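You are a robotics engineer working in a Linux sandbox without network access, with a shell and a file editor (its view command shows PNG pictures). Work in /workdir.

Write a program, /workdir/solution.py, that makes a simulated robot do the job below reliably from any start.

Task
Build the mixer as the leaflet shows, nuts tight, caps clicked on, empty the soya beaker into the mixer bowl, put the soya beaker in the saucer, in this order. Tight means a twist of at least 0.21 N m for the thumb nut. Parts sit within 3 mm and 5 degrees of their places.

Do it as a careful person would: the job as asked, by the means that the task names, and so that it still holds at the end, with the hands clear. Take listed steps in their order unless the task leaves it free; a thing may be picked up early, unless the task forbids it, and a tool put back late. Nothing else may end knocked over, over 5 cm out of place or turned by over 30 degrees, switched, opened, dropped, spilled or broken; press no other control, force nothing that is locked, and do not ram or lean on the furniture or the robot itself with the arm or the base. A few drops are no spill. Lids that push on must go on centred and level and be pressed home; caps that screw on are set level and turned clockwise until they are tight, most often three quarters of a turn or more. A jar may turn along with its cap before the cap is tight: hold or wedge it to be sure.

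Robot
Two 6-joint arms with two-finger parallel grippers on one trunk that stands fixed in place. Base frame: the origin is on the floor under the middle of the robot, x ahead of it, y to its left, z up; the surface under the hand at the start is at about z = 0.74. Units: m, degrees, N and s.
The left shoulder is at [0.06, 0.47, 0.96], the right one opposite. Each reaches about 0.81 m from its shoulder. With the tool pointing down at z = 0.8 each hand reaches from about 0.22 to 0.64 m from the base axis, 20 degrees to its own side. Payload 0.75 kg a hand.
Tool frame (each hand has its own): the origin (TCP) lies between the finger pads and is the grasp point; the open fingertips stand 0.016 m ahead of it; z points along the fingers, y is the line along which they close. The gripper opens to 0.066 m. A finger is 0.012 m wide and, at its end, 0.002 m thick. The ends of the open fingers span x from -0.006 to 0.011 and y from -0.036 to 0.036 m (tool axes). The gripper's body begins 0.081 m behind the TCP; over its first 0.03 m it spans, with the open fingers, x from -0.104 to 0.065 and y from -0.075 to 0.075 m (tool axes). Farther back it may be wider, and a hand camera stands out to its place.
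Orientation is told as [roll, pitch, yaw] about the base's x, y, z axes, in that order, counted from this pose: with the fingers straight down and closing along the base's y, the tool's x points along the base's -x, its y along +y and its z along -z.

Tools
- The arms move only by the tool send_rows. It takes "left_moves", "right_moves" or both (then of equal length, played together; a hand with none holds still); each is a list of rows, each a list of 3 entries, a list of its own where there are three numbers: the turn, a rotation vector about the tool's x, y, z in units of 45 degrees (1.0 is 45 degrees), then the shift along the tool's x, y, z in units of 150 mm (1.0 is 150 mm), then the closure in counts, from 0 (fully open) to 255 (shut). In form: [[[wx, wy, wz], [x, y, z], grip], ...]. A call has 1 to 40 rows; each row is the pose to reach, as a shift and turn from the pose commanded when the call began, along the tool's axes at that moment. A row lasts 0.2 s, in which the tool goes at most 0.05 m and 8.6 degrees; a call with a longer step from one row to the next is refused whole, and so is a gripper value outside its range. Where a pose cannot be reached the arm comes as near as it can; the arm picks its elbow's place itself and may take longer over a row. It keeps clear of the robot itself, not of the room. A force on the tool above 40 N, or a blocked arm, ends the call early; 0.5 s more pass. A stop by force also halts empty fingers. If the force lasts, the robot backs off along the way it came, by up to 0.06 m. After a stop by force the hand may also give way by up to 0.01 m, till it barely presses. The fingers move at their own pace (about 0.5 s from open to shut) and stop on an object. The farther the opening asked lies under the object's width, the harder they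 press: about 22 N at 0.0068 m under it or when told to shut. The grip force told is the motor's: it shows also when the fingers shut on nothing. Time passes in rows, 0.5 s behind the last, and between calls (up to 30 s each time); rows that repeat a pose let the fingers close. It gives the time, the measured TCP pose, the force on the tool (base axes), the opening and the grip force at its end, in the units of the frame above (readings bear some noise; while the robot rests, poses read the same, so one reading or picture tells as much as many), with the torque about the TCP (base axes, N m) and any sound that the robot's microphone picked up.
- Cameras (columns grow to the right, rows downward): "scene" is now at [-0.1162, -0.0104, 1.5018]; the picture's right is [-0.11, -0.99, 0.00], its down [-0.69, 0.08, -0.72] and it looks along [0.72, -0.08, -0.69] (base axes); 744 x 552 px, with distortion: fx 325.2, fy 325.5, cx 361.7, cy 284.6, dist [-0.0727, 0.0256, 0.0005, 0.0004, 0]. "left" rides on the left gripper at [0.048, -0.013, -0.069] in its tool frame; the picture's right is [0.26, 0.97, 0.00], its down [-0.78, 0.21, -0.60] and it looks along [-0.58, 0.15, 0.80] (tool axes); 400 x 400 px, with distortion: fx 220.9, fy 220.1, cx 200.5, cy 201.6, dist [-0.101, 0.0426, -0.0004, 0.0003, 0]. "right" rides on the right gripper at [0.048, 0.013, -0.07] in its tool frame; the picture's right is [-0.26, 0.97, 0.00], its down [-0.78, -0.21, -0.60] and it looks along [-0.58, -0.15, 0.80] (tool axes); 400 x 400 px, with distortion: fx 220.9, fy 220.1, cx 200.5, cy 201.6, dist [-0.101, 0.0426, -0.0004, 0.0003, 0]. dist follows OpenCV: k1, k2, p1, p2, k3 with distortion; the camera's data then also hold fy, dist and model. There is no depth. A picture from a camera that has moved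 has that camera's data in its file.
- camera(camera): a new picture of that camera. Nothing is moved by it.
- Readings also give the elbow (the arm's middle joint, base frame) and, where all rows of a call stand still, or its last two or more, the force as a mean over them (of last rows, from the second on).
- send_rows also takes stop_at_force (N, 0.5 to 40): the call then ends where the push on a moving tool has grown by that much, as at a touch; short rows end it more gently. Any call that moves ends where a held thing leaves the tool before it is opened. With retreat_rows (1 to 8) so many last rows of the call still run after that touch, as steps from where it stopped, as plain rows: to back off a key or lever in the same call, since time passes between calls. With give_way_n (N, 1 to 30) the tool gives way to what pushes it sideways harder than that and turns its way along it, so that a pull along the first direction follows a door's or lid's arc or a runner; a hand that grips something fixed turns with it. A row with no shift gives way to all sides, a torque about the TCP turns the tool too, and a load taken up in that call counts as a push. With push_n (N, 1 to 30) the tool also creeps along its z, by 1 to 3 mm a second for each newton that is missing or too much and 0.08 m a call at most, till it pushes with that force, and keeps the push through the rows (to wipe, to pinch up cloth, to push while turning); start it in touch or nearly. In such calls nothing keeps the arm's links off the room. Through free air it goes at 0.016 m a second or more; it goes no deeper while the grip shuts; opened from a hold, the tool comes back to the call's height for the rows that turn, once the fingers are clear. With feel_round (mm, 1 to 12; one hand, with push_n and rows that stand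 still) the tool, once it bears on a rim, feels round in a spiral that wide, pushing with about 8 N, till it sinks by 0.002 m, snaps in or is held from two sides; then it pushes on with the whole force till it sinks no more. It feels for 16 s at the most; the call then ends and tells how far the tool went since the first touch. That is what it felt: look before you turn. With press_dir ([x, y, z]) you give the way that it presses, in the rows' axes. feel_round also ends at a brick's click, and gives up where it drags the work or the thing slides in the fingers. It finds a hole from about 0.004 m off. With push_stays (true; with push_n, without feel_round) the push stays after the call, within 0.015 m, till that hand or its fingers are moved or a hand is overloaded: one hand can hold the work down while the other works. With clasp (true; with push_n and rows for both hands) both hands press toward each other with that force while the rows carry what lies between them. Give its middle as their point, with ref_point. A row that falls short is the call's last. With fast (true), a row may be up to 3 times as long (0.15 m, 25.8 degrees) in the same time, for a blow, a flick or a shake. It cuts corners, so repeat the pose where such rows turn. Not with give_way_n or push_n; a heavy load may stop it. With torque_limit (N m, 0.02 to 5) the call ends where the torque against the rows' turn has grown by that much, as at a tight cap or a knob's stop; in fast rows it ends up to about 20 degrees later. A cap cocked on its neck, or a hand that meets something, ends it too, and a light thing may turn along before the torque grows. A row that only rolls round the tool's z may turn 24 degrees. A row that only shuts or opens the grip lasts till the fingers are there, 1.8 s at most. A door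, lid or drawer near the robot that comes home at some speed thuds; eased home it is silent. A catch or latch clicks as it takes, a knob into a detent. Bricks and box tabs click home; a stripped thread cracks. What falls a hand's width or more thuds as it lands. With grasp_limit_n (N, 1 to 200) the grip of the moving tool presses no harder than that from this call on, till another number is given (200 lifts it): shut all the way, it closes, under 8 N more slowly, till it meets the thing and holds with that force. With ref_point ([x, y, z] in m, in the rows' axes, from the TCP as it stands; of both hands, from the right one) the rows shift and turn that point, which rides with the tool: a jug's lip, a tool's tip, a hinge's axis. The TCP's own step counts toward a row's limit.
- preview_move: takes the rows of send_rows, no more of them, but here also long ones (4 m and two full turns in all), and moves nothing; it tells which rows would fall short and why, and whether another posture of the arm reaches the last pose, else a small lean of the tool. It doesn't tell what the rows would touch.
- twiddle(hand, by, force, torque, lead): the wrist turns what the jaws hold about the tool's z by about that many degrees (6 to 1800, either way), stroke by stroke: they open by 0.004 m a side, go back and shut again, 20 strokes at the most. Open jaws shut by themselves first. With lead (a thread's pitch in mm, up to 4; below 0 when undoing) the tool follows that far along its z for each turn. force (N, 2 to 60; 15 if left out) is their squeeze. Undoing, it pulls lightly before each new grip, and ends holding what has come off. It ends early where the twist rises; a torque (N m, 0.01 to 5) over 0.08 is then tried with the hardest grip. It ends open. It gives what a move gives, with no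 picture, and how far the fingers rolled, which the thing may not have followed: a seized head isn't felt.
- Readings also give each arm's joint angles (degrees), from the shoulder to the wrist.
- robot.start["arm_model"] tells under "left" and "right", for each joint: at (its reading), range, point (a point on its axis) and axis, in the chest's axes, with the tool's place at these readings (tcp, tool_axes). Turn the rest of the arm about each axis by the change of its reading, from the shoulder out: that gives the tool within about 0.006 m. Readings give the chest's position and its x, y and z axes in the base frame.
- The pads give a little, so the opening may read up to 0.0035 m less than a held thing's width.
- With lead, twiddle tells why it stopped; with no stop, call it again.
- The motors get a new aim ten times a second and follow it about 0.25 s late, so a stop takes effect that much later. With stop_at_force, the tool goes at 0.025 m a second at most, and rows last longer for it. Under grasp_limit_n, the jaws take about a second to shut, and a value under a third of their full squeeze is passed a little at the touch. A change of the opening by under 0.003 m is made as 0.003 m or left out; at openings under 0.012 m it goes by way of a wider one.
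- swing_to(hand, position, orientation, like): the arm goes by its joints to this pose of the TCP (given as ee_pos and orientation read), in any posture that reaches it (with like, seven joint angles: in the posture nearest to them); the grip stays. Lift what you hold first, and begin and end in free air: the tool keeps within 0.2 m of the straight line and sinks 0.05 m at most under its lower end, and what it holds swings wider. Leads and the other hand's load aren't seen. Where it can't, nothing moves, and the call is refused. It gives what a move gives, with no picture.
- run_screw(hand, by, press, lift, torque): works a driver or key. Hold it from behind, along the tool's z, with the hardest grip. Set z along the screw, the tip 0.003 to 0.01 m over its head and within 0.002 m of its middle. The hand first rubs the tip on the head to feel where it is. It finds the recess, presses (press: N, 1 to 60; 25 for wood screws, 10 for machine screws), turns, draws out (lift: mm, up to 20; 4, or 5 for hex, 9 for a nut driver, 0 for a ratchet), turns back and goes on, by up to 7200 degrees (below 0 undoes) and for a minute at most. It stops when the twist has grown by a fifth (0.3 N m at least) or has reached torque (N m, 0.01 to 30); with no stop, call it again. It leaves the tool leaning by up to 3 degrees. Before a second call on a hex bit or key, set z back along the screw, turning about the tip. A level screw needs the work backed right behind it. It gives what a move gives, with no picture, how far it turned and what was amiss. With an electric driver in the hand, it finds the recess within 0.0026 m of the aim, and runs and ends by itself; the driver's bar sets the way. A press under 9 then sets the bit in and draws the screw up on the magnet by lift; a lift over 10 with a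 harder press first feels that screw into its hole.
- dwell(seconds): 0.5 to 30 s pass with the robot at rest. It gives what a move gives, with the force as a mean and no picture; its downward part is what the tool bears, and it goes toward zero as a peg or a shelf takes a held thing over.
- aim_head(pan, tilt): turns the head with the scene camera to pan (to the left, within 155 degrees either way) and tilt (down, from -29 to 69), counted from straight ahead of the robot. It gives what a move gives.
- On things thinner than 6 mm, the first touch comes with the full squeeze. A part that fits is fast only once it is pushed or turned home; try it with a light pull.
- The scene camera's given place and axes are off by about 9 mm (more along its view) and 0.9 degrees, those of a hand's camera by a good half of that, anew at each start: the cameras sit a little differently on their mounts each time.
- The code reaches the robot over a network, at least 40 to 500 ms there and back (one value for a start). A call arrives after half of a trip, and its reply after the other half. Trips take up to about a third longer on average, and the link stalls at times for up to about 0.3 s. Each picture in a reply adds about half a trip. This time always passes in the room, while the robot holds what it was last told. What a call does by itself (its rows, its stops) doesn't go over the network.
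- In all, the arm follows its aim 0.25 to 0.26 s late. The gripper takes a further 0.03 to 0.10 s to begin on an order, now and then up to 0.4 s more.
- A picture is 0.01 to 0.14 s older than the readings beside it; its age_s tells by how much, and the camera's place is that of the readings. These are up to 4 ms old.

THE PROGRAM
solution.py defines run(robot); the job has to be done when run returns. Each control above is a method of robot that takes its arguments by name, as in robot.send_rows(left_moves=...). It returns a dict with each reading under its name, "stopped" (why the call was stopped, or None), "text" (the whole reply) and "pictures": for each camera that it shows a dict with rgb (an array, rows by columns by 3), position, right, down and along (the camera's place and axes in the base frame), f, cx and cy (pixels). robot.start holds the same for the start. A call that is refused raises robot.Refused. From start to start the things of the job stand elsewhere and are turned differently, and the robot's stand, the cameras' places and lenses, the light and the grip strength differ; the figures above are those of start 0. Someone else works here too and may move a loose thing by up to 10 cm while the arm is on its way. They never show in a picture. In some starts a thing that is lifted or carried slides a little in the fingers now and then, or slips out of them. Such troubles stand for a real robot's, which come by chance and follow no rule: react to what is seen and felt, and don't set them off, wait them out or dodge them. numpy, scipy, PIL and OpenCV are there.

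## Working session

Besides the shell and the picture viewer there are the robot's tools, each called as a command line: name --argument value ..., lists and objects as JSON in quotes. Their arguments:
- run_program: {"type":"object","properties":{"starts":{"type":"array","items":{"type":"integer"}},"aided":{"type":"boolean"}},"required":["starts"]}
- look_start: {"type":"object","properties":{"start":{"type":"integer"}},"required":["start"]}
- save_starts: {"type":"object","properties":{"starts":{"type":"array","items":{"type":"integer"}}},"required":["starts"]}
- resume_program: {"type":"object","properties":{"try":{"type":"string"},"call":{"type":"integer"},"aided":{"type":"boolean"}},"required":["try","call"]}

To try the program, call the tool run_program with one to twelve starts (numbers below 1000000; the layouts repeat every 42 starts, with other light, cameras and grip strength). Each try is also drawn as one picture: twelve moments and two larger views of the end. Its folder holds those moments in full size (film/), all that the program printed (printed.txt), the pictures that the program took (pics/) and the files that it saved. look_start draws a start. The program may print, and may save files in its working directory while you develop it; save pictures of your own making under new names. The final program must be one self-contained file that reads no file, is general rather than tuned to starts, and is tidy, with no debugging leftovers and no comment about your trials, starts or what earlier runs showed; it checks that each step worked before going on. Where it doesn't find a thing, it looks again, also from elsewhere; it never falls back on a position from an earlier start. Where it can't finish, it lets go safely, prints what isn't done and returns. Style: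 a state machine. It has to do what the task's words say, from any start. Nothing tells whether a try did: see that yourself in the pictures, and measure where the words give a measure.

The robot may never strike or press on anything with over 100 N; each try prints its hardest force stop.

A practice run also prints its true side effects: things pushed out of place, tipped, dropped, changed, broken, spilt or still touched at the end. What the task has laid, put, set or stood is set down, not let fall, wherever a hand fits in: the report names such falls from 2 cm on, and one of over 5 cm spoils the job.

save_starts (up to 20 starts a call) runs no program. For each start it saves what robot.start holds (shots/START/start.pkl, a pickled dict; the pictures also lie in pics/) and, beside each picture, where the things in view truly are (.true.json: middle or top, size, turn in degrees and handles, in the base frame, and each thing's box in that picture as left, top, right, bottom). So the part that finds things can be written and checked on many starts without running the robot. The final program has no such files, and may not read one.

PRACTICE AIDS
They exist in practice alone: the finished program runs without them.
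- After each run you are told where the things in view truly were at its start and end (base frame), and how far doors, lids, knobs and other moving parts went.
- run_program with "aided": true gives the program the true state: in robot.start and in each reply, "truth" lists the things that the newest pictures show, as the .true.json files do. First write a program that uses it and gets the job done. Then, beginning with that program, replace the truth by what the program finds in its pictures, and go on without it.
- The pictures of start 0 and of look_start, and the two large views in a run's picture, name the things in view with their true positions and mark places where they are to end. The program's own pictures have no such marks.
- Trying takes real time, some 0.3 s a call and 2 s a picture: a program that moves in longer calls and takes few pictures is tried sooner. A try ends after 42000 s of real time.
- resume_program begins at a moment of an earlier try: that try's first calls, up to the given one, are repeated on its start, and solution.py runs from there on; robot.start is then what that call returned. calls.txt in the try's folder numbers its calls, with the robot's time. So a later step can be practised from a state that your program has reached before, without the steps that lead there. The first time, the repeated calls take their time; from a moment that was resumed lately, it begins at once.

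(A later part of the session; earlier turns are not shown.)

```bash
cd /workdir && cat src/h_world.py src/i_hand.py
```

```text
# ---------------------------------------------------------------------------
# The table and what stands on it
# ---------------------------------------------------------------------------

CELL = 4 * MM
CELLS = np.mgrid[0.14:0.92:CELL, -0.78:0.54:CELL].transpose(1, 2, 0)


def read_map(image, points):
    """The values of a map over CELLS at a table of points."""
    return sample(image.astype(np.float32), ((points[..., :2] - CELLS[0, 0]) / CELL)[..., ::-1])


class Obstacles:
    FAR = 0.03

    def __init__(self, bodies, wall):
        self.wall, self.sill = wall, self.cloud_of(SILL, pose(p=(0, wall, 0)))
        self.clouds = [self.cloud_of(*body) for body in bodies]

    @staticmethod
    def cloud_of(shape, T):
        return apply(T, shape.centre), shape.radius, apply(T, shape.cloud)

    def add(self, shape, T):
        self.clouds.append(self.cloud_of(shape, T))

    def clearance(self, shape, T):
        """How near a shape at T comes to the table, the wall at its right with the window sill, or a thing."""
        centre, back, low = apply(T, shape.centre), inv(T), apply(T, shape.corners).min(0)
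        least = min(self.FAR, low[2] - TABLE_Z, low[1] - self.wall)
        for middle, radius, cloud in self.clouds + [self.sill]:
            if norm(middle - centre) < radius + shape.radius + least:
                least = shape.distance(apply(back, cloud), least)
        return least


class Relief:
    """A map of how high the obstacles reach, to try many poses of a shape at once."""

    def __init__(self, obstacles):
        heights = np.full(CELLS.shape[:2], TABLE_Z)
        heights[(CELLS[..., 0] < 0.2) | (CELLS[..., 1] < obstacles.wall)] = 1.0
        for _, _, cloud in obstacles.clouds:
            np.maximum.at(heights, self.cells(cloud), cloud[:, 2])
        self.heights = cv2.dilate(heights, cv2.getStructuringElement(cv2.MORPH_ELLIPSE, (5, 5)))

    @staticmethod
    def cells(points):
        return tuple(np.clip(np.round((points[..., k] - CELLS[0, 0, k]) / CELL).astype(int), 0, CELLS.shape[k] - 1)
                     for k in (0, 1))

    def headroom(self, shape, poses):
        rooms = []
        for some in np.array_split(poses, len(poses) // 200 + 1):
            points = shape.cloud[::2] @ some[:, :3, :3].transpose(0, 2, 1) + some[:, None, :3, 3]
            rooms.append((points[..., 2] - self.heights[self.cells(points)]).min(1))
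        return np.concatenate(rooms)


class World:
    SUPPORTS = {"board": 8 * MM, "stand": PLATE_TOP * MM}

    def __init__(self):
        self.estimator = Estimator()
        self.things = [Thing(self, name) for name in KINDS for _ in range(1 + (name in ("sleeve", "nut")))]
        self.table = np.array([[0.17, -0.74], [0.83, 0.47]])
        self.wall = -0.64
        self.pegs, self.reserved, self.blocked = [], [], []

    def all(self, name):
        return [thing for thing in self.things if thing.name == name]

    def __getitem__(self, name):
        return self.all(name)[0]

    def standing(self, *but):
        return [thing for thing in self.things if thing.known and not thing.held and thing not in but]

    def obstacles(self, *but, foresee=False):
        """With foresee, also the room that is kept for the mixer."""
        bodies = [(thing.shape, thing.pose) for thing in self.standing(*but)]
        return Obstacles(bodies + self.pegs + self.reserved * foresee, self.wall)

    def room_map(self, *but):
        """For each cell of the table, how far it is to the nearest thing or edge."""
        free = self.on_table(CELLS).astype(np.uint8)
        for _, _, cloud in self.obstacles(*but, foresee=True).clouds:
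            outline = cv2.convexHull(np.round((cloud[:, 1::-1] - CELLS[0, 0, ::-1]) / CELL).astype(np.int32))
            cv2.fillConvexPoly(free, outline, 0)
        return cv2.distanceTransform(free, cv2.DIST_L2, 5) * CELL

    def on_table(self, points, margin=0.0):
        return ((points[..., :2] > self.table[0] + margin) & (points[..., :2] < self.table[1] - margin)).all(-1)

    def floor_at(self, xy):
        """The height on which a thing would rest there."""
        for name, height in self.SUPPORTS.items():
            base = self[name]
            inside = np.abs(apply(inv(base.pose), np.r_[xy[:2], TABLE_Z])[:2]) < base.shape.corners.max(0)[:2]
            if base.known and inside.all():
                return TABLE_Z + height
        return TABLE_Z


def resting_pose(shape, R, xy, floor):
    """The pose in which a shape, turned by R, rests on the floor with its middle over xy."""
    return pose(R, np.r_[xy - (R @ shape.centre)[:2], floor - min(0, (shape.corners @ R[2]).min())])
# ---------------------------------------------------------------------------
# The hands: looking, travelling, taking hold and letting go
# ---------------------------------------------------------------------------

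PAD_X = 3 * MM
TIP = np.array([4, 0, 16]) * MM
VIEWING_TURNS = [rot_z(yaw * DEG) @ rot_y(lean * DEG) @ rot_x(tip * DEG) @ TOOL_DOWN
                 for yaw in range(0, 360, 15) for lean in range(-45, 61, 15) for tip in (0, -20, 20)]


def backed(T, distance):
    return T @ pose(p=(0, 0, -distance))


# A way to take a thing: the tool's pose in the thing's frame as it is held, and as the fingers come in.
Grasp = namedtuple("Grasp", "held entry pinch lean")


def grasps(kind, T, rough=False):
    """The ways to pinch a thing that lies at T. Rough ones may also come in tipped to a side."""
    upright, back = T[:3, :3], inv(T)
    if not kind.period and abs(T[2, 2]) < 0.99:
        upright = upright @ rot_z(heading(T[2, :2]))
    for pinch in kind.pinches:
        y, point = upright @ pinch.closing, T[:3, 3] + upright @ pinch.point
        level = abs(y[2] - (pinch.closing[2] if abs(pinch.closing[2]) < 0.5 else 0)) < 0.12
        if pinch.rough <= rough and (level or kind.period):
            down, pads = unit(y * y[2] - UP), pose(p=[-PAD_X, 0, -pinch.depth])
            for lean, tip in itertools.product(pinch.leans, (0, -11, 11) if pinch.rough else (0,)):
                z = down * np.cos(lean * DEG) + cross(y, down) * np.sin(lean * DEG)
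                at = back @ pose(np.column_stack([cross(y, z), y, z]), point)
                yield Grasp(at @ pads, at @ pose(rot_x(tip * DEG)) @ pads, pinch, np.hypot(lean, 4 * tip))


class Hand(Arm):
    def __init__(self, robot, world, side):
        super().__init__(robot, world.estimator, side)
        self.world, self.parked = world, True
        self.home = pose(TOOL_DOWN, [0.33, -0.42 * self.sign, 1.08])

    def wake(self):
        """Goes to its resting place and finds out how its camera is mounted."""
        self.swing(self.home)
        self.read(self.robot.dwell(seconds=1))
        self.camera = Camera(self)
        for gap in (0.066, 0.03, 0.066):
            self.set_grip(gap, 2)
            self.camera.calibrate()

    # Looking

    def look(self, *wanted, others=3):
        """Takes a picture and fits the wanted things in it, and the largest others. True if all wanted showed."""
        view = self.view = self.camera.shoot()
        sizes = {}
        for thing in self.world.things:
            if thing.known and thing not in wanted and not thing.held and thing.name != "leaflet":
                shown = view.pixels_of(apply(thing.pose, thing.shape.edges[::12, :3]))[1]
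                sizes[thing] = shown.mean() * np.sqrt(thing.shape.radius) / norm(thing.middle - view.pose[:3, 3]) ** 2
        largest = [thing for thing in sorted(sizes, key=sizes.get, reverse=True)[:others] if sizes[thing] > 0.3]
        self.seen = {thing: observe(view, thing, thing in wanted) for thing in [*largest, *wanted]}
        return all(self.seen[thing] for thing in wanted)

    def viewpoints(self, point, distance, sight=-UP, high=False):
        """Tool poses with their costs, best first, from which the camera sees a point, as nearly along sight
        as may be. High ones keep away from wherever a thing might stand."""
        ray = self.camera.local[:3, :3] @ unit([0, -0.15, 1])
        extras = np.array([0] if high else [0, 0.035, 0.08])
        poses = np.array([pose(R, point - R @ (self.camera.local[:3, 3] + ray * (distance + extra)))
                          for extra in extras for R in VIEWING_TURNS])
        costs = self.strain(poses) + (np.arccos(np.minimum(poses[:, :3, :3] @ ray @ sight, 1)) / (30 * DEG)) ** 2
        costs += 0.1 * np.abs(self.readings_for(poses) - self.q).sum(1) + 40 * extras.repeat(len(VIEWING_TURNS))
        if high:
            costs[(poses[:, 2, 3] < TABLE_Z + 0.19) | (poses[:, 0, 3] > 0.56)] = np.inf
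        obstacles = self.world.obstacles()
        screens = [(thing.shape, inv(thing.pose)) for thing in self.world.standing()
                   if thing.shape.distance(apply(inv(thing.pose), [point]), 1.0) > 0]
        for k in np.argsort(costs)[:np.isfinite(costs).sum()]:
            eye = apply(poses[k], self.camera.local[:3, 3])
            hidden = not high and any(shape.hides(apply(back, eye), apply(back, [point + unit(eye - point) * 0.015]),
                                                  4 * MM)[0] for shape, back in screens)
            if not hidden and self.clearance(obstacles, poses[k], self.OPENING) > 0.024:
                yield costs[k], poses[k]

    def peer(self, point, distance, sight=-UP, high=False, wanted=()):
        """Goes where the camera sees the point, and looks. Returns the view."""
        for _, T in itertools.islice(self.viewpoints(point, distance, sight, high), 15):
            if self.route(T):
                self.travel(T)
                if self.grip:
                    self.set_grip(self.OPENING)
                self.look(*wanted)
                return self.view
        raise NoViewpoint("the %s hand finds no place to look from" % self.side)

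    def view_cost(self, T):
        """Grows as the camera sees the fingertips more from the side than from above."""
        sight = T[..., 2, :3] @ unit([-0.048, 0, 0.08])
        return (np.maximum(0, np.arccos(np.clip(-sight, -1, 1)) - 35 * DEG) / (25 * DEG)) ** 2

    # Travelling

    def clearance(self, obstacles, T, gap=None, load=True):
        shape = hand_shape(round((self.gap if gap is None else gap) / MM))
        least = obstacles.clearance(shape, T)
        if T[0, 3] < 0.42 and T[2, 3] < 1.0:
            x, y, z = apply(self.chain(self.readings_for(T))[0], shape.cloud).T
            trunk = np.maximum(x - 0.178, z - 0.84)
            shoulder = np.maximum(np.hypot(x - 0.06, np.abs(y) - 0.47) - 0.12, z - 0.98)
            least = min(least, trunk.min(), shoulder.min())
        if T[2, 2] > -0.95 and T[2, 3] - T[2, 2] * self.HAND < TABLE_Z + 0.24:
            _, axes, points = self.chain(self.readings_for(T))
            forearm = pose(np.column_stack([cross(axes[1], axes[3]), axes[1], axes[3]]), points[3])
            least = min(least, obstacles.clearance(FOREARM, forearm))
        if self.held and load:
            least = min(least, obstacles.clearance(self.held.shape, T @ self.held.local))
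        return least

    def keeps_clear(self, obstacles, path, margin):
        return all(self.clearance(obstacles, self.tool_at(q)) > margin for q in path)

    def way_up(self, obstacles, T, height):
        """Readings from T up to a height with room to spare; drawn back, in or off the wall if need be."""
        margin = min(5 * MM, self.clearance(obstacles, T) - MM)
        inward = unit((self.shoulder - T[:3, 3]) * [1, 1, 0])
        for back, pull, aside in ((0, 0, 0), (0, 0.02, 0), (0, 0.05, 0), (0, 0, 0.03), (0.035, 0, 0), (0, 0.09, 0),
                                  (0.035, 0.05, 0), (0.02, 0, 0.06), (0, 0.15, 0)):
            foot = backed(T, back)
            top = pose(T[:3, :3], foot[:3, 3] + [0, aside, max(0, height - foot[2, 3])] + inward * pull)
            if self.solve(top, -2 * DEG) is not None and self.clearance(obstacles, top) > 0.022:
                legs = self.straight(foot, start=T), self.straight(top, start=foot)
                if all(legs) and self.keeps_clear(obstacles, legs[0] + legs[1], margin):
                    return [self.readings_for(T)] + legs[0] * (1 + bool(back)) + legs[1]
        return None

    def joint_ways(self, a, b):
        """Ways between two postures by the joints: the direct one, then some that swerve from the wall."""
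        for swerve in np.outer([0, 10 * DEG, 20 * DEG], np.eye(6)[0]):
            corners, path = [a, a + swerve, b + swerve, b], []
            for p, q in zip(corners, corners[1:]):
                count = int(np.ceil(np.abs((q - p) * [0.6, 0.6, 0.5, 0.25, 0.25, 0.15]).max() / 0.02))
                path += [p + (q - p) * (k + 1) / count for k in range(count)]
            yield path + [b]

    def level_ways(self, A, B):
        """Ways between two tool poses on which a vessel stays level, turning either way round."""
        gap = B[:3, :3] @ A[:3, :3].T
        yaw = np.arctan2(gap[1, 0] - gap[0, 1], gap[0, 0] + gap[1, 1])
        rest = rot_log(rot_z(-yaw) @ gap)
        for bulge, turn in itertools.product((0, 0.08, -0.08, 0.16, 0.24), (yaw, yaw - np.copysign(2 * np.pi, yaw))):
            shares = np.linspace(0, 1, 2 + int(max(norm((B - A)[:3, 3]) + 2 * abs(bulge), 0.2 * abs(turn)) / 0.02))
            poses = np.array([pose(rot_z(turn * s) @ rot_exp(rest * s) @ A[:3, :3], (A + (B - A) * s)[:3, 3]) for s in shares])
            poses[:, :2, 3] += unit(poses[:, :2, 3] - self.shoulder[:2]) * bulge * np.sin(np.pi * shares)[:, None]
            path = self.readings_for(poses)
            if self.permits(path, -2 * DEG).all() and np.abs(np.diff(path, axis=0)).max() < 25 * DEG:
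                yield list(path[1:])

    def route(self, goal):
        """Legs of readings that lead clear of everything to goal, or None."""
        start, obstacles = self.pose, self.world.obstacles()
        gap = pose_gap(goal, start)
        if norm(gap[:3]) + 0.15 * norm(gap[3:]) < 0.09:
            path = self.straight(goal, 0.012)
            margin = min(8 * MM, self.clearance(obstacles, start) - MM, self.clearance(obstacles, goal) - MM)
            if path and self.keeps_clear(obstacles, path, margin):
                return [path]
        ends = []
        for height in np.arange(min(start[2, 3], goal[2, 3]), 1.16, 0.025):
            up = self.way_up(obstacles, start, height)
            down = up and self.way_up(obstacles, goal, height)
            if down:
                level = self.held and self.held.kind.vessel
                ways = self.level_ways(*map(self.tool_at, (up[-1], down[-1]))) if level else self.joint_ways(up[-1], down[-1])
                ends.append((up, ways, down))
                across = next(ways, None)
                if across and self.keeps_clear(obstacles, across, 0.02):
                    return [up[1:], across, down[-2::-1]]
        for up, ways, down in ends:
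            for across in ways:
                if self.keeps_clear(obstacles, across, 0.018):
                    return [up[1:], across, down[-2::-1]]
        return None

    def park(self):
        if not self.parked:
            self.travel(self.home)
            self.parked = True

    def travel(self, goal):
        """Goes clear of everything to goal. The other hand makes way first."""
        self.other.park()
        self.parked = False
        self.anchor()
        legs = self.route(goal) if self.solve(goal) is not None else None
        if legs is None:
            raise Setback("no clear way for the %s hand" % self.side)
        stride = 1 if self.held and self.held.name == "beaker" else 2
        self.follow([q for leg in legs for q in leg[stride - 1:-1:stride] + leg[-1:] * 2])
        self.check()

    def check(self):
        """Raises a setback if the last move was cut short or the load is gone."""
        if self.held and self.gap < self.held_gap - max(3 * MM, 0.2 * self.held_gap):
            thing, self.held = self.held, None
            thing.lose()
            raise Setback("the %s slipped out of the fingers" % thing.name)
        if self.stopped:
            raise Setback("the %s arm was stopped: %s" % (self.side, self.stopped))

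    # Taking hold and letting go

    def access(self, T, pinch, around, everything):
        """The opening, the way back and the room on either side of a finger with which the tool can come in to T."""
        def room(extra, P=T, obstacles=around):
            return self.clearance(obstacles, P, min(self.OPENING, pinch.width + extra), False)

        extras = np.array([8, 6] if pinch.width == HUB_WALL * MM else [20, 15, 11, 8, 6]) * MM
        for extra in extras if room(extras[-1]) > 0.8 * MM else []:
            side = min(room(extra, raised(T, 4 * MM)), extra / 2)
            if side < min(4.5 * MM, extra / 2 - 0.5 * MM) and extra > extras[-1] or room(extra) < 0.8 * MM:
                continue
            for distance in (0.02, 0.04, 0.06, 0.08, 0.1):
                above = backed(T, distance)
                if self.solve(above) is None or room(extra, above) < 3 * MM:
                    break
                if distance > 0.03 and room(extra, above, everything) > extra / 2:
                    return min(self.OPENING, pinch.width + extra), distance, side
        return None

    def take(self, thing, grasp):
        """Closes the fingers on the thing, and tells the filter where that leaves it in the hand."""
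        pinch = self.pinch = grasp.pinch
        self.set_grip(0, 2)
        if abs(self.gap - pinch.width) > 4.5 * MM:
            self.set_grip(min(pinch.width + 12 * MM, self.OPENING), 2)
            thing.known = not thing.loose
            raise Setback("the fingers did not close on the %s as meant" % thing.name)
        local, R = inv(self.pose) @ thing.pose, inv(grasp.held)[:3, :3]
        if not thing.kind.period and not pinch.closing[2]:
            R = rot_between(R[:, 2], local[:3, 2] * [1, 0, 1]) @ R
        point = apply(grasp.held, [PAD_X, 0, pinch.depth])
        A = np.eye(6)
        A[:3, 3:] = skew(R @ point)
        thing.reset(self, pose(R, apply(local, point) * [1, 0, 1] - R @ point),
                    A @ variances([1.5, 0.5, 1.5], [1.5, 2.5, 1.5]) @ A.T)
        self.held, self.held_gap, self.taken_at = thing, self.gap, thing.pose

    def let_go(self):
        thing, self.held = self.held, None
        thing.attach(self.estimator)
        self.set_grip(min(self.pinch.width + (7 if self.pinch.width == HUB_WALL * MM else 12) * MM, self.OPENING), 2)

    def lift(self, height):
        """Goes straight up, drawing in toward the shoulder where the reach asks for it."""
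        inward = unit((self.shoulder - self.pose[:3, 3]) * [1, 1, 0])
        goals = (nudged(self.pose, np.r_[UP + inward * share, 0, 0, 0] * height) for share in (0, 0.2, 0.5, 1))
        self.move(next((goal for goal in goals if self.straight(goal)), self.pose), 0.012)

    def withdraw(self, distance=0.035):
        """Draws the open fingers back along themselves."""
        if self.straight(backed(self.pose, distance)):
            self.move(backed(self.pose, distance), 0.012)
        else:
            self.lift(distance)
```

```bash
cd /workdir && cat src/j_carry.py
```

```text
# ---------------------------------------------------------------------------
# Carrying: choosing a grasp that suits both ends of the way, picking up, setting down
# ---------------------------------------------------------------------------

Plan = namedtuple("Plan", "cost hand grasp opening back target")
LIFT = 0.035
HOVER = 4 * MM
HOPELESS = 25.0
SAUCER_FLOOR = 4.5 * MM


def meets_table(T):
    """A quick test of tool poses: whether the gripper's body, its camera or a fingertip would be in the table."""
    corners = np.array([(-108, 80, -76), (-108, -80, -76), (72, 80, -76), (72, -80, -76), (72, 0, -60), (9, 0, 16)]) * MM
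    return (T[..., 2, :3] @ corners.T).min(-1) + T[..., 2, 3] < TABLE_Z - 2 * MM


def carrying_costs(hand, ways, start, targets, rise, finesse, extra=None):
    """How awkward it is for the arm to go with each grasp (rows) from start to each target (columns).
    extra gives a further cost for the tool's poses at the targets."""
    at_start = start @ np.array([way.entry for way in ways])
    cost = (0.5 * hand.strain(at_start) + 0.1 * hand.strain(raised(at_start, LIFT)) + 0.3 * hand.view_cost(at_start) +
            [0.3 * (way.lean / 45) ** 2 + 0.5 * way.pinch.rough for way in ways])
    costs, good = np.full((len(ways), len(targets)), np.inf), np.flatnonzero(np.isfinite(cost) & ~meets_table(at_start))
    for some in np.array_split(good, len(good) * len(targets) // 50000 + 1):
        at_end = targets[None] @ np.array([way.held for way in ways])[some, None]
        roll = hand.readings_for(at_end)[..., 5] - hand.readings_for(at_start[some])[:, None, 5]
        costs[some] = cost[some, None] + 0.05 * np.abs(roll) + finesse * (
            0.5 * hand.strain(at_end) + 0.5 * hand.strain(raised(at_end, rise)) + hand.view_cost(at_end) +
            2 * (1 + at_end[..., 2, 2])) + (extra(at_end) if extra else 0) + np.where(meets_table(at_end), np.inf, 0)
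    return costs


def exit_room(hand, around, T, pinch, rise):
    """How near the hand comes to other things as it comes down to T, opens and draws back."""
    opening = min(pinch.width + 8 * MM, hand.OPENING)
    poses = [raised(T, height) for height in (0, rise / 2, rise)] + [backed(T, 0.025)]
    return min(hand.clearance(around, P, opening, False) for P in poses)


def carries_level(hand, A, B):
    """Whether the hand can get from A to B, high over the table, without tipping what it holds."""
    def top(T, height, pull):
        return pose(T[:3, :3], np.r_[T[:2, 3] + unit(hand.shoulder[:2] - T[:2, 3]) * pull, height])

    return any(any(hand.level_ways(top(A, height, pull), top(B, height, pull)))
               for height in (0.98, 1.05) for pull in (0, 0.04))


def plan_carry(hands, thing, start, targets, rise, extra=None, rough=False, foresee=False):
    """The best way to take the thing from start to one of the targets, coming down from rise above it."""
    world, targets, ways = thing.world, np.array(targets), list(grasps(thing.kind, start, rough))
    if not ways:
        return None
    costs = np.array([carrying_costs(hand, ways, start, targets, rise, 0.4 if rough else 1, extra) for hand in hands])
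    costs += 1.5 * np.array([[thing.failures(start[:3, :3] @ way.entry[:3, :3])] for way in ways])
    apart = [thing] if thing.loose else [thing, world["paddle"]]  # its shaft leans with what hangs on it
    around, near_start = world.obstacles(thing), world.obstacles(*apart, foresee=foresee)
    everything = world.obstacles(*apart, foresee=foresee)
    everything.add(thing.shape, start)
    entries, exits, best = {}, {}, None
    for h, i, j in zip(*np.unravel_index(np.argsort(costs, None)[:np.isfinite(costs).sum()], costs.shape)):
        hand, way, cost = hands[h], ways[i], costs[h, i, j]
        if best and cost > best.cost or len(exits) > 500:
            break
        if (h, i) not in entries:
            entries[h, i] = hand.access(start @ way.entry, way.pinch, near_start, everything)
        if entries[h, i]:
            end = raised(targets[j] @ way.held, 2 * MM * rough)
            key = h, way.pinch.width, np.round(end, 2).tobytes()
            if key not in exits:
                exits[key] = exit_room(hand, around, end, way.pinch, rise)
            opening, back, side = entries[h, i]
            cost += 4 * soft(side, 4.5 * MM, MM) + 0.3 * (soft(exits[key], 6 * MM, 0) + soft(opening - way.pinch.width, 0.02, 0))
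            cost += 6 * soft(exits[key], 9 * MM, 0) * (thing.name == "bowl")  # its rim may lie askew in the fingers
            if exits[key] > 0.3 * MM and (not best or cost < best.cost) and (
                    not thing.kind.vessel or carries_level(hand, start @ way.held, end)):
                best = Plan(cost, hand, way, opening, back, targets[j])
    return best


def free_spots(thing, R, room_map, shoulder, most):
    """Poses, with their costs, in which the thing may be put aside, turned by R."""
    shape, xy = thing.shape, CELLS[::3, ::3].reshape(-1, 2)
    footprint = (shape.cloud[::max(1, len(shape.cloud) // 60)] - shape.centre) @ R[:2].T
    room = read_map(room_map, xy[:, None] + footprint).min(1)
    reach = np.linalg.norm(xy - shoulder[:2], axis=1)
    costs = 0.5 * ((reach - 0.42) / 0.12) ** 2 + 2 * soft(room, 0.05, 0.012) ** 2 + soft(xy[:, 0], 0.32, 0.26)
    costs[(room < 0.012) | (xy[:, 0] < 0.27) | (reach > 0.72)] = np.inf
    for _ in range(most):
        k = costs.argmin()
        if np.isfinite(costs[k]):
            yield costs[k], resting_pose(shape, R, xy[k], TABLE_Z)
            costs[np.linalg.norm(xy - xy[k], axis=1) < 0.06] = np.inf


def ways_to_rest(thing):
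    """Upright, and on its side as well unless it stands upright now; in every heading that matters.
    A thing that leans or stands on its head need only be tipped so far that it settles by itself."""
    kind, upright = thing.kind, thing.pose[2, 2]
    turns = [rot_z(yaw * DEG) for yaw in range(0, round(kind.period / DEG) or 1, 15)]
    if kind.topples and upright < 0.9:
        tipped = rot_y((16 if upright > 0.5 else 90 if upright > -0.7 else 102) * DEG)
        turns += [rot_z(yaw * DEG) @ tipped for yaw in range(0, 360, 30)]
    return turns


def plan_staging(hands, thing, finisher, targets, rise, extra=None):
    """The best way to put the thing where it is handier for the finishing hand to take it on to the targets.
    The plan's cost is that of both ways."""
    room_map, targets, spots = thing.world.room_map(thing), np.array(targets), []
    for R in ways_to_rest(thing):
        ways = list(grasps(thing.kind, settled(thing, pose(R))))
        for cost, T in free_spots(thing, R, room_map, finisher.shoulder, 60 if not thing.kind.period and R[2, 2] > 0.99 else 8):
            some = targets[::1 if extra else 1 + len(targets) // 12]
            onward = carrying_costs(finisher, ways, settled(thing, T), some, rise, 1, extra).min()
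            spots.append([cost + min(onward, HOPELESS - 5 * T[2, 2]), T, cost, False])
    for _ in range(12):
        spots = sorted(spots, key=first)[:150]
        poses = [(T, spot) for spot in spots for T in thing.kind.alike(spot[1])]
        plan = spots and plan_carry(hands, thing, thing.pose, [T for T, _ in poses], LIFT,
                                    lambda _: np.array([spot[0] for _, spot in poses]), rough=True)
        if not plan:
            return None
        spot = next(spot for T, spot in poses if (T == plan.target).all())
        if spot[3]:
            break
        onward = plan_carry([finisher], thing, settled(thing, spot[1]), targets, rise, extra, foresee=True)
        cost = spot[2] + (onward.cost if onward else HOPELESS - 5 * spot[1][2, 2])
        plan, worse = plan._replace(cost=plan.cost + cost - spot[0]), cost > spot[0] + 0.7
        spot[0], spot[3] = cost, True
        if not worse:
            break
    return plan


def remoteness(hands, point):
    """How far a point lies too far out, or too close to the trunk, for an easy grasp."""
    return max(min(norm((point - hand.shoulder)[:2]) for hand in hands) - 0.62, 0.28 - point[0], 0)


def plan_drag(hands, thing):
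    """A way to drag a thing toward the wrist, in from afar or out from beside the stand:
    pinched anyhow, or the bridge by shut fingers in its hub."""
    world, hooked, options = thing.world, thing.name == "bridge", []
    around, everything = world.obstacles(thing), world.obstacles()

    def trouble(point):
        return remoteness(hands, point) + 0.6 * max(0, 0.1 - plate_distances(place_of(world["stand"].pose), point[None, :2])[0])

    points = np.unique([pinch.point for pinch in thing.kind.pinches[:1 if hooked else None]], axis=0)
    for point, yaw, lean in itertools.product(apply(thing.pose, points), ALL_ROUND, (15, 30, 38, 44, 48, -15, -30)):
        R = rot_z(yaw * DEG) @ rot_y(-lean * DEG) @ TOOL_DOWN
        T = pose(R, point - R @ [PAD_X, 0, 10 * MM])
        T = raised(T, world.floor_at(thing.middle) + 2.5 * MM - apply(T, hand_shape(0).corners)[:, 2].min())
        for hand, length in itertools.product(hands, (0.02, 0.04, 0.07)):
            shift = np.r_[-unit(R[:2, 2]) * length, 0, 0, 0, 0]
            gain = trouble(thing.middle) - trouble(thing.middle + shift[:3])
            gain = max(gain, remoteness(hands, thing.middle) - remoteness(hands, thing.middle + shift[:3]))
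            if gain > 0.01 and hand.solve(T, -DEG) is not None and hand.solve(nudged(T, shift), DEG) is not None:
                cost = np.abs(hand.readings_for(T)[[1, 5]]) @ [2, 0.1] + length - 20 * gain
                options += [(cost - 20 * opening, hand, T, shift, opening) for opening in ([0] if hooked else [0.06, 0.042])]
    for cost, hand, T, shift, opening in sorted(options, key=first):
        ways = [(nudged(T, shift * share), raised(nudged(thing.pose, shift * share), 4 * MM)) for share in (0.3, 0.6, 1)]
        if (hand.clearance(around if hooked else everything, T, opening) > MM and hand.solve(backed(T, 0.04)) is not None and
                all(min(hand.clearance(around, P, opening), around.clearance(thing.shape, Q)) > MM for P, Q in ways)):
            entry = inv(thing.pose) @ T
            return Plan(cost, hand, Grasp(entry, entry, None, 0), opening, 0.04, nudged(thing.pose, shift))
    return None


def drag(thing, plan):
    """Drags the thing along the table. It may turn in the fingers, so it has to be found anew."""
    hand, shift = plan.hand, np.r_[(plan.target - thing.pose)[:2, 3], 0, 0, 0, 0]
    reach_for(thing, plan)
    hand.set_grip(0, 2)
    thing.reset(thing.estimator, plan.target, variances(10, 10))
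    thing.known = thing.examined = False
    hand.move(nudged(hand.pose, shift), 0.006)
    hand.set_grip(plan.opening, 2)
    hand.withdraw()


def reach_for(thing, plan):
    """Brings the fingers round the thing, looking at it twice on the way."""
    hand, planned = plan.hand, thing.pose

    def goal(back):
        return backed(thing.pose @ plan.grasp.entry, back)

    def confirm():
        seen = hand.look(thing, others=2) or hand.look(thing, others=0)
        if not seen or norm(thing.pose[:3, 3] - planned[:3, 3]) > 12 * MM:
            thing.known = not thing.loose
            raise Setback("the %s is not where it was seen" % thing.name)
        if thing.loose and end_evidence(hand.view, thing, inv(hand.view.pose) @ thing.pose) < -0.9:
            thing.local = thing.local @ pose(UPSIDE_DOWN, 2 * thing.shape.centre)
            raise Setback("the %s is the other way round" % thing.name)

    hand.set_grip(plan.opening)
    hand.travel(goal(plan.back))
    confirm()
    hand.settle(goal(plan.back), across=2.5 * MM, along=8 * MM, lean=3 * DEG, tries=2)
    hand.move(goal(0.018))
    hand.check()
    confirm()
    hand.settle(goal(0.018), across=1.2 * MM, along=5 * MM, lean=1.5 * DEG, tries=3)
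    thing.failed.append(goal(0)[:3, :3])
    hand.move(goal(0), 0.01)
    hand.check()
    if (hand.pose - goal(0))[2, 3] > 6 * MM:
        thing.examined = False
        raise Setback("the fingers are held up at the %s" % thing.name)
    hand.settle(goal(0), across=1.2 * MM, along=1.0 * MM, lean=1.5 * DEG, tries=3)
    hand.check()


def take_hold(thing, plan):
    reach_for(thing, plan)
    plan.hand.take(thing, plan.grasp)
    thing.failed.clear()


def pick_up(thing, plan):
    hand, world, start = plan.hand, thing.world, thing.pose
    take_hold(thing, plan)
    if thing.name == "sleeve" and start[2, 2] > 0.9 and start[2, 3] > TABLE_Z + 4 * MM:
        world.pegs.append((PEG, start))
    for other in world.standing():
        if other.loose and leaning(other.pose) > 5 * DEG:
            other.examined = False
    hand.lift(LIFT)
    hand.check()
    hand.look(thing, others=1)


def resting_tool_pose(thing, target, tool_axes):
    """The tool's pose, near the planned turn tool_axes, that holds the thing as it would rest at target."""
    R = target[:3, :3] if thing.kind.period else tool_axes @ thing.local[:3, :3]
    R = rot_between(R[:, 2], target[:3, 2]) @ R
    return pose(R, apply(target, thing.shape.centre) - R @ thing.shape.centre) @ inv(thing.local)


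def set_down(hand, target, tool_axes, support=None):
    """Lowers what the hand holds till it rests at target, lets go and draws back."""
    thing, around = hand.held, [support] if support else []
    local = inv(support.pose) @ target if support else target

    def goal(height):
        return raised(resting_tool_pose(thing, support.pose @ local if support else local, tool_axes), height)

    hand.travel(goal(LIFT))
    if not hand.look(*around, thing) and support and support.missed:
        support.known = False
        raise Setback("the %s is not where it was seen" % support.name)
    hand.move(goal(HOVER + 2 * MM), 0.01)
    hand.check()
    foot = apply(thing.local, thing.shape.centre)
    hand.settle(goal(0), foot, across=2 * MM, along=3 * MM, lean=1.5 * DEG, tries=3, hover=HOVER + 2 * MM)
    for _ in range(3):
        aim = min(apply(hand.pose, foot)[2], apply(goal(0), foot)[2]) - 6 * MM
        hand.dip(foot, apply(hand.pose, foot)[2] - aim)
        hand.check()
        if apply(hand.pose, foot)[2] > aim + 2.5 * MM:
            break
    hand.relax()
    hand.let_go()
    thing.reset(thing.estimator, raised(settled(thing, thing.pose), SAUCER_FLOOR * bool(support)),
                variances([2.5, 2.5, 0.2 + bool(support)], [0.05, 0.05, 3]))
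    hand.withdraw()
    thing.known = hand.look(thing)
    thing.examined = thing.known and target[2, 2] > 0.99


def put_aside(hand):
    """Sets what the hand holds on a free spot: upright if that can be done, else the way up that it was taken."""
    thing, world = hand.held, hand.world
    room_map, obstacles, options = world.room_map(), world.obstacles(), []
    taken = settled(thing, hand.taken_at)[:3, :3]
    rests = [taken, rot_between(taken[:, 2], UP) @ taken] if abs(taken[2, 2]) < 0.5 else [taken]
    for yaw, rest in itertools.product(range(0, 360, 20), rests):
        R = rot_z(yaw * DEG) @ rest
        for cost, target in free_spots(thing, R, room_map, hand.shoulder, 12):
            T = target @ inv(thing.local)
            options.append((cost + hand.strain(T) + hand.strain(raised(T, LIFT)) - R[2, 2], target, T))
    options = sorted((option for option in options if option[0] < np.inf), key=first)
    for overhang, (_, target, T) in itertools.product((3 * MM, 12 * MM), options):
        if exit_room(hand, obstacles, raised(T, overhang), hand.pinch, LIFT) > 0 and hand.route(raised(T, LIFT)):
            return set_down(hand, target, T[:3, :3])
    raise Setback("there is no free spot for the %s" % thing.name)
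```

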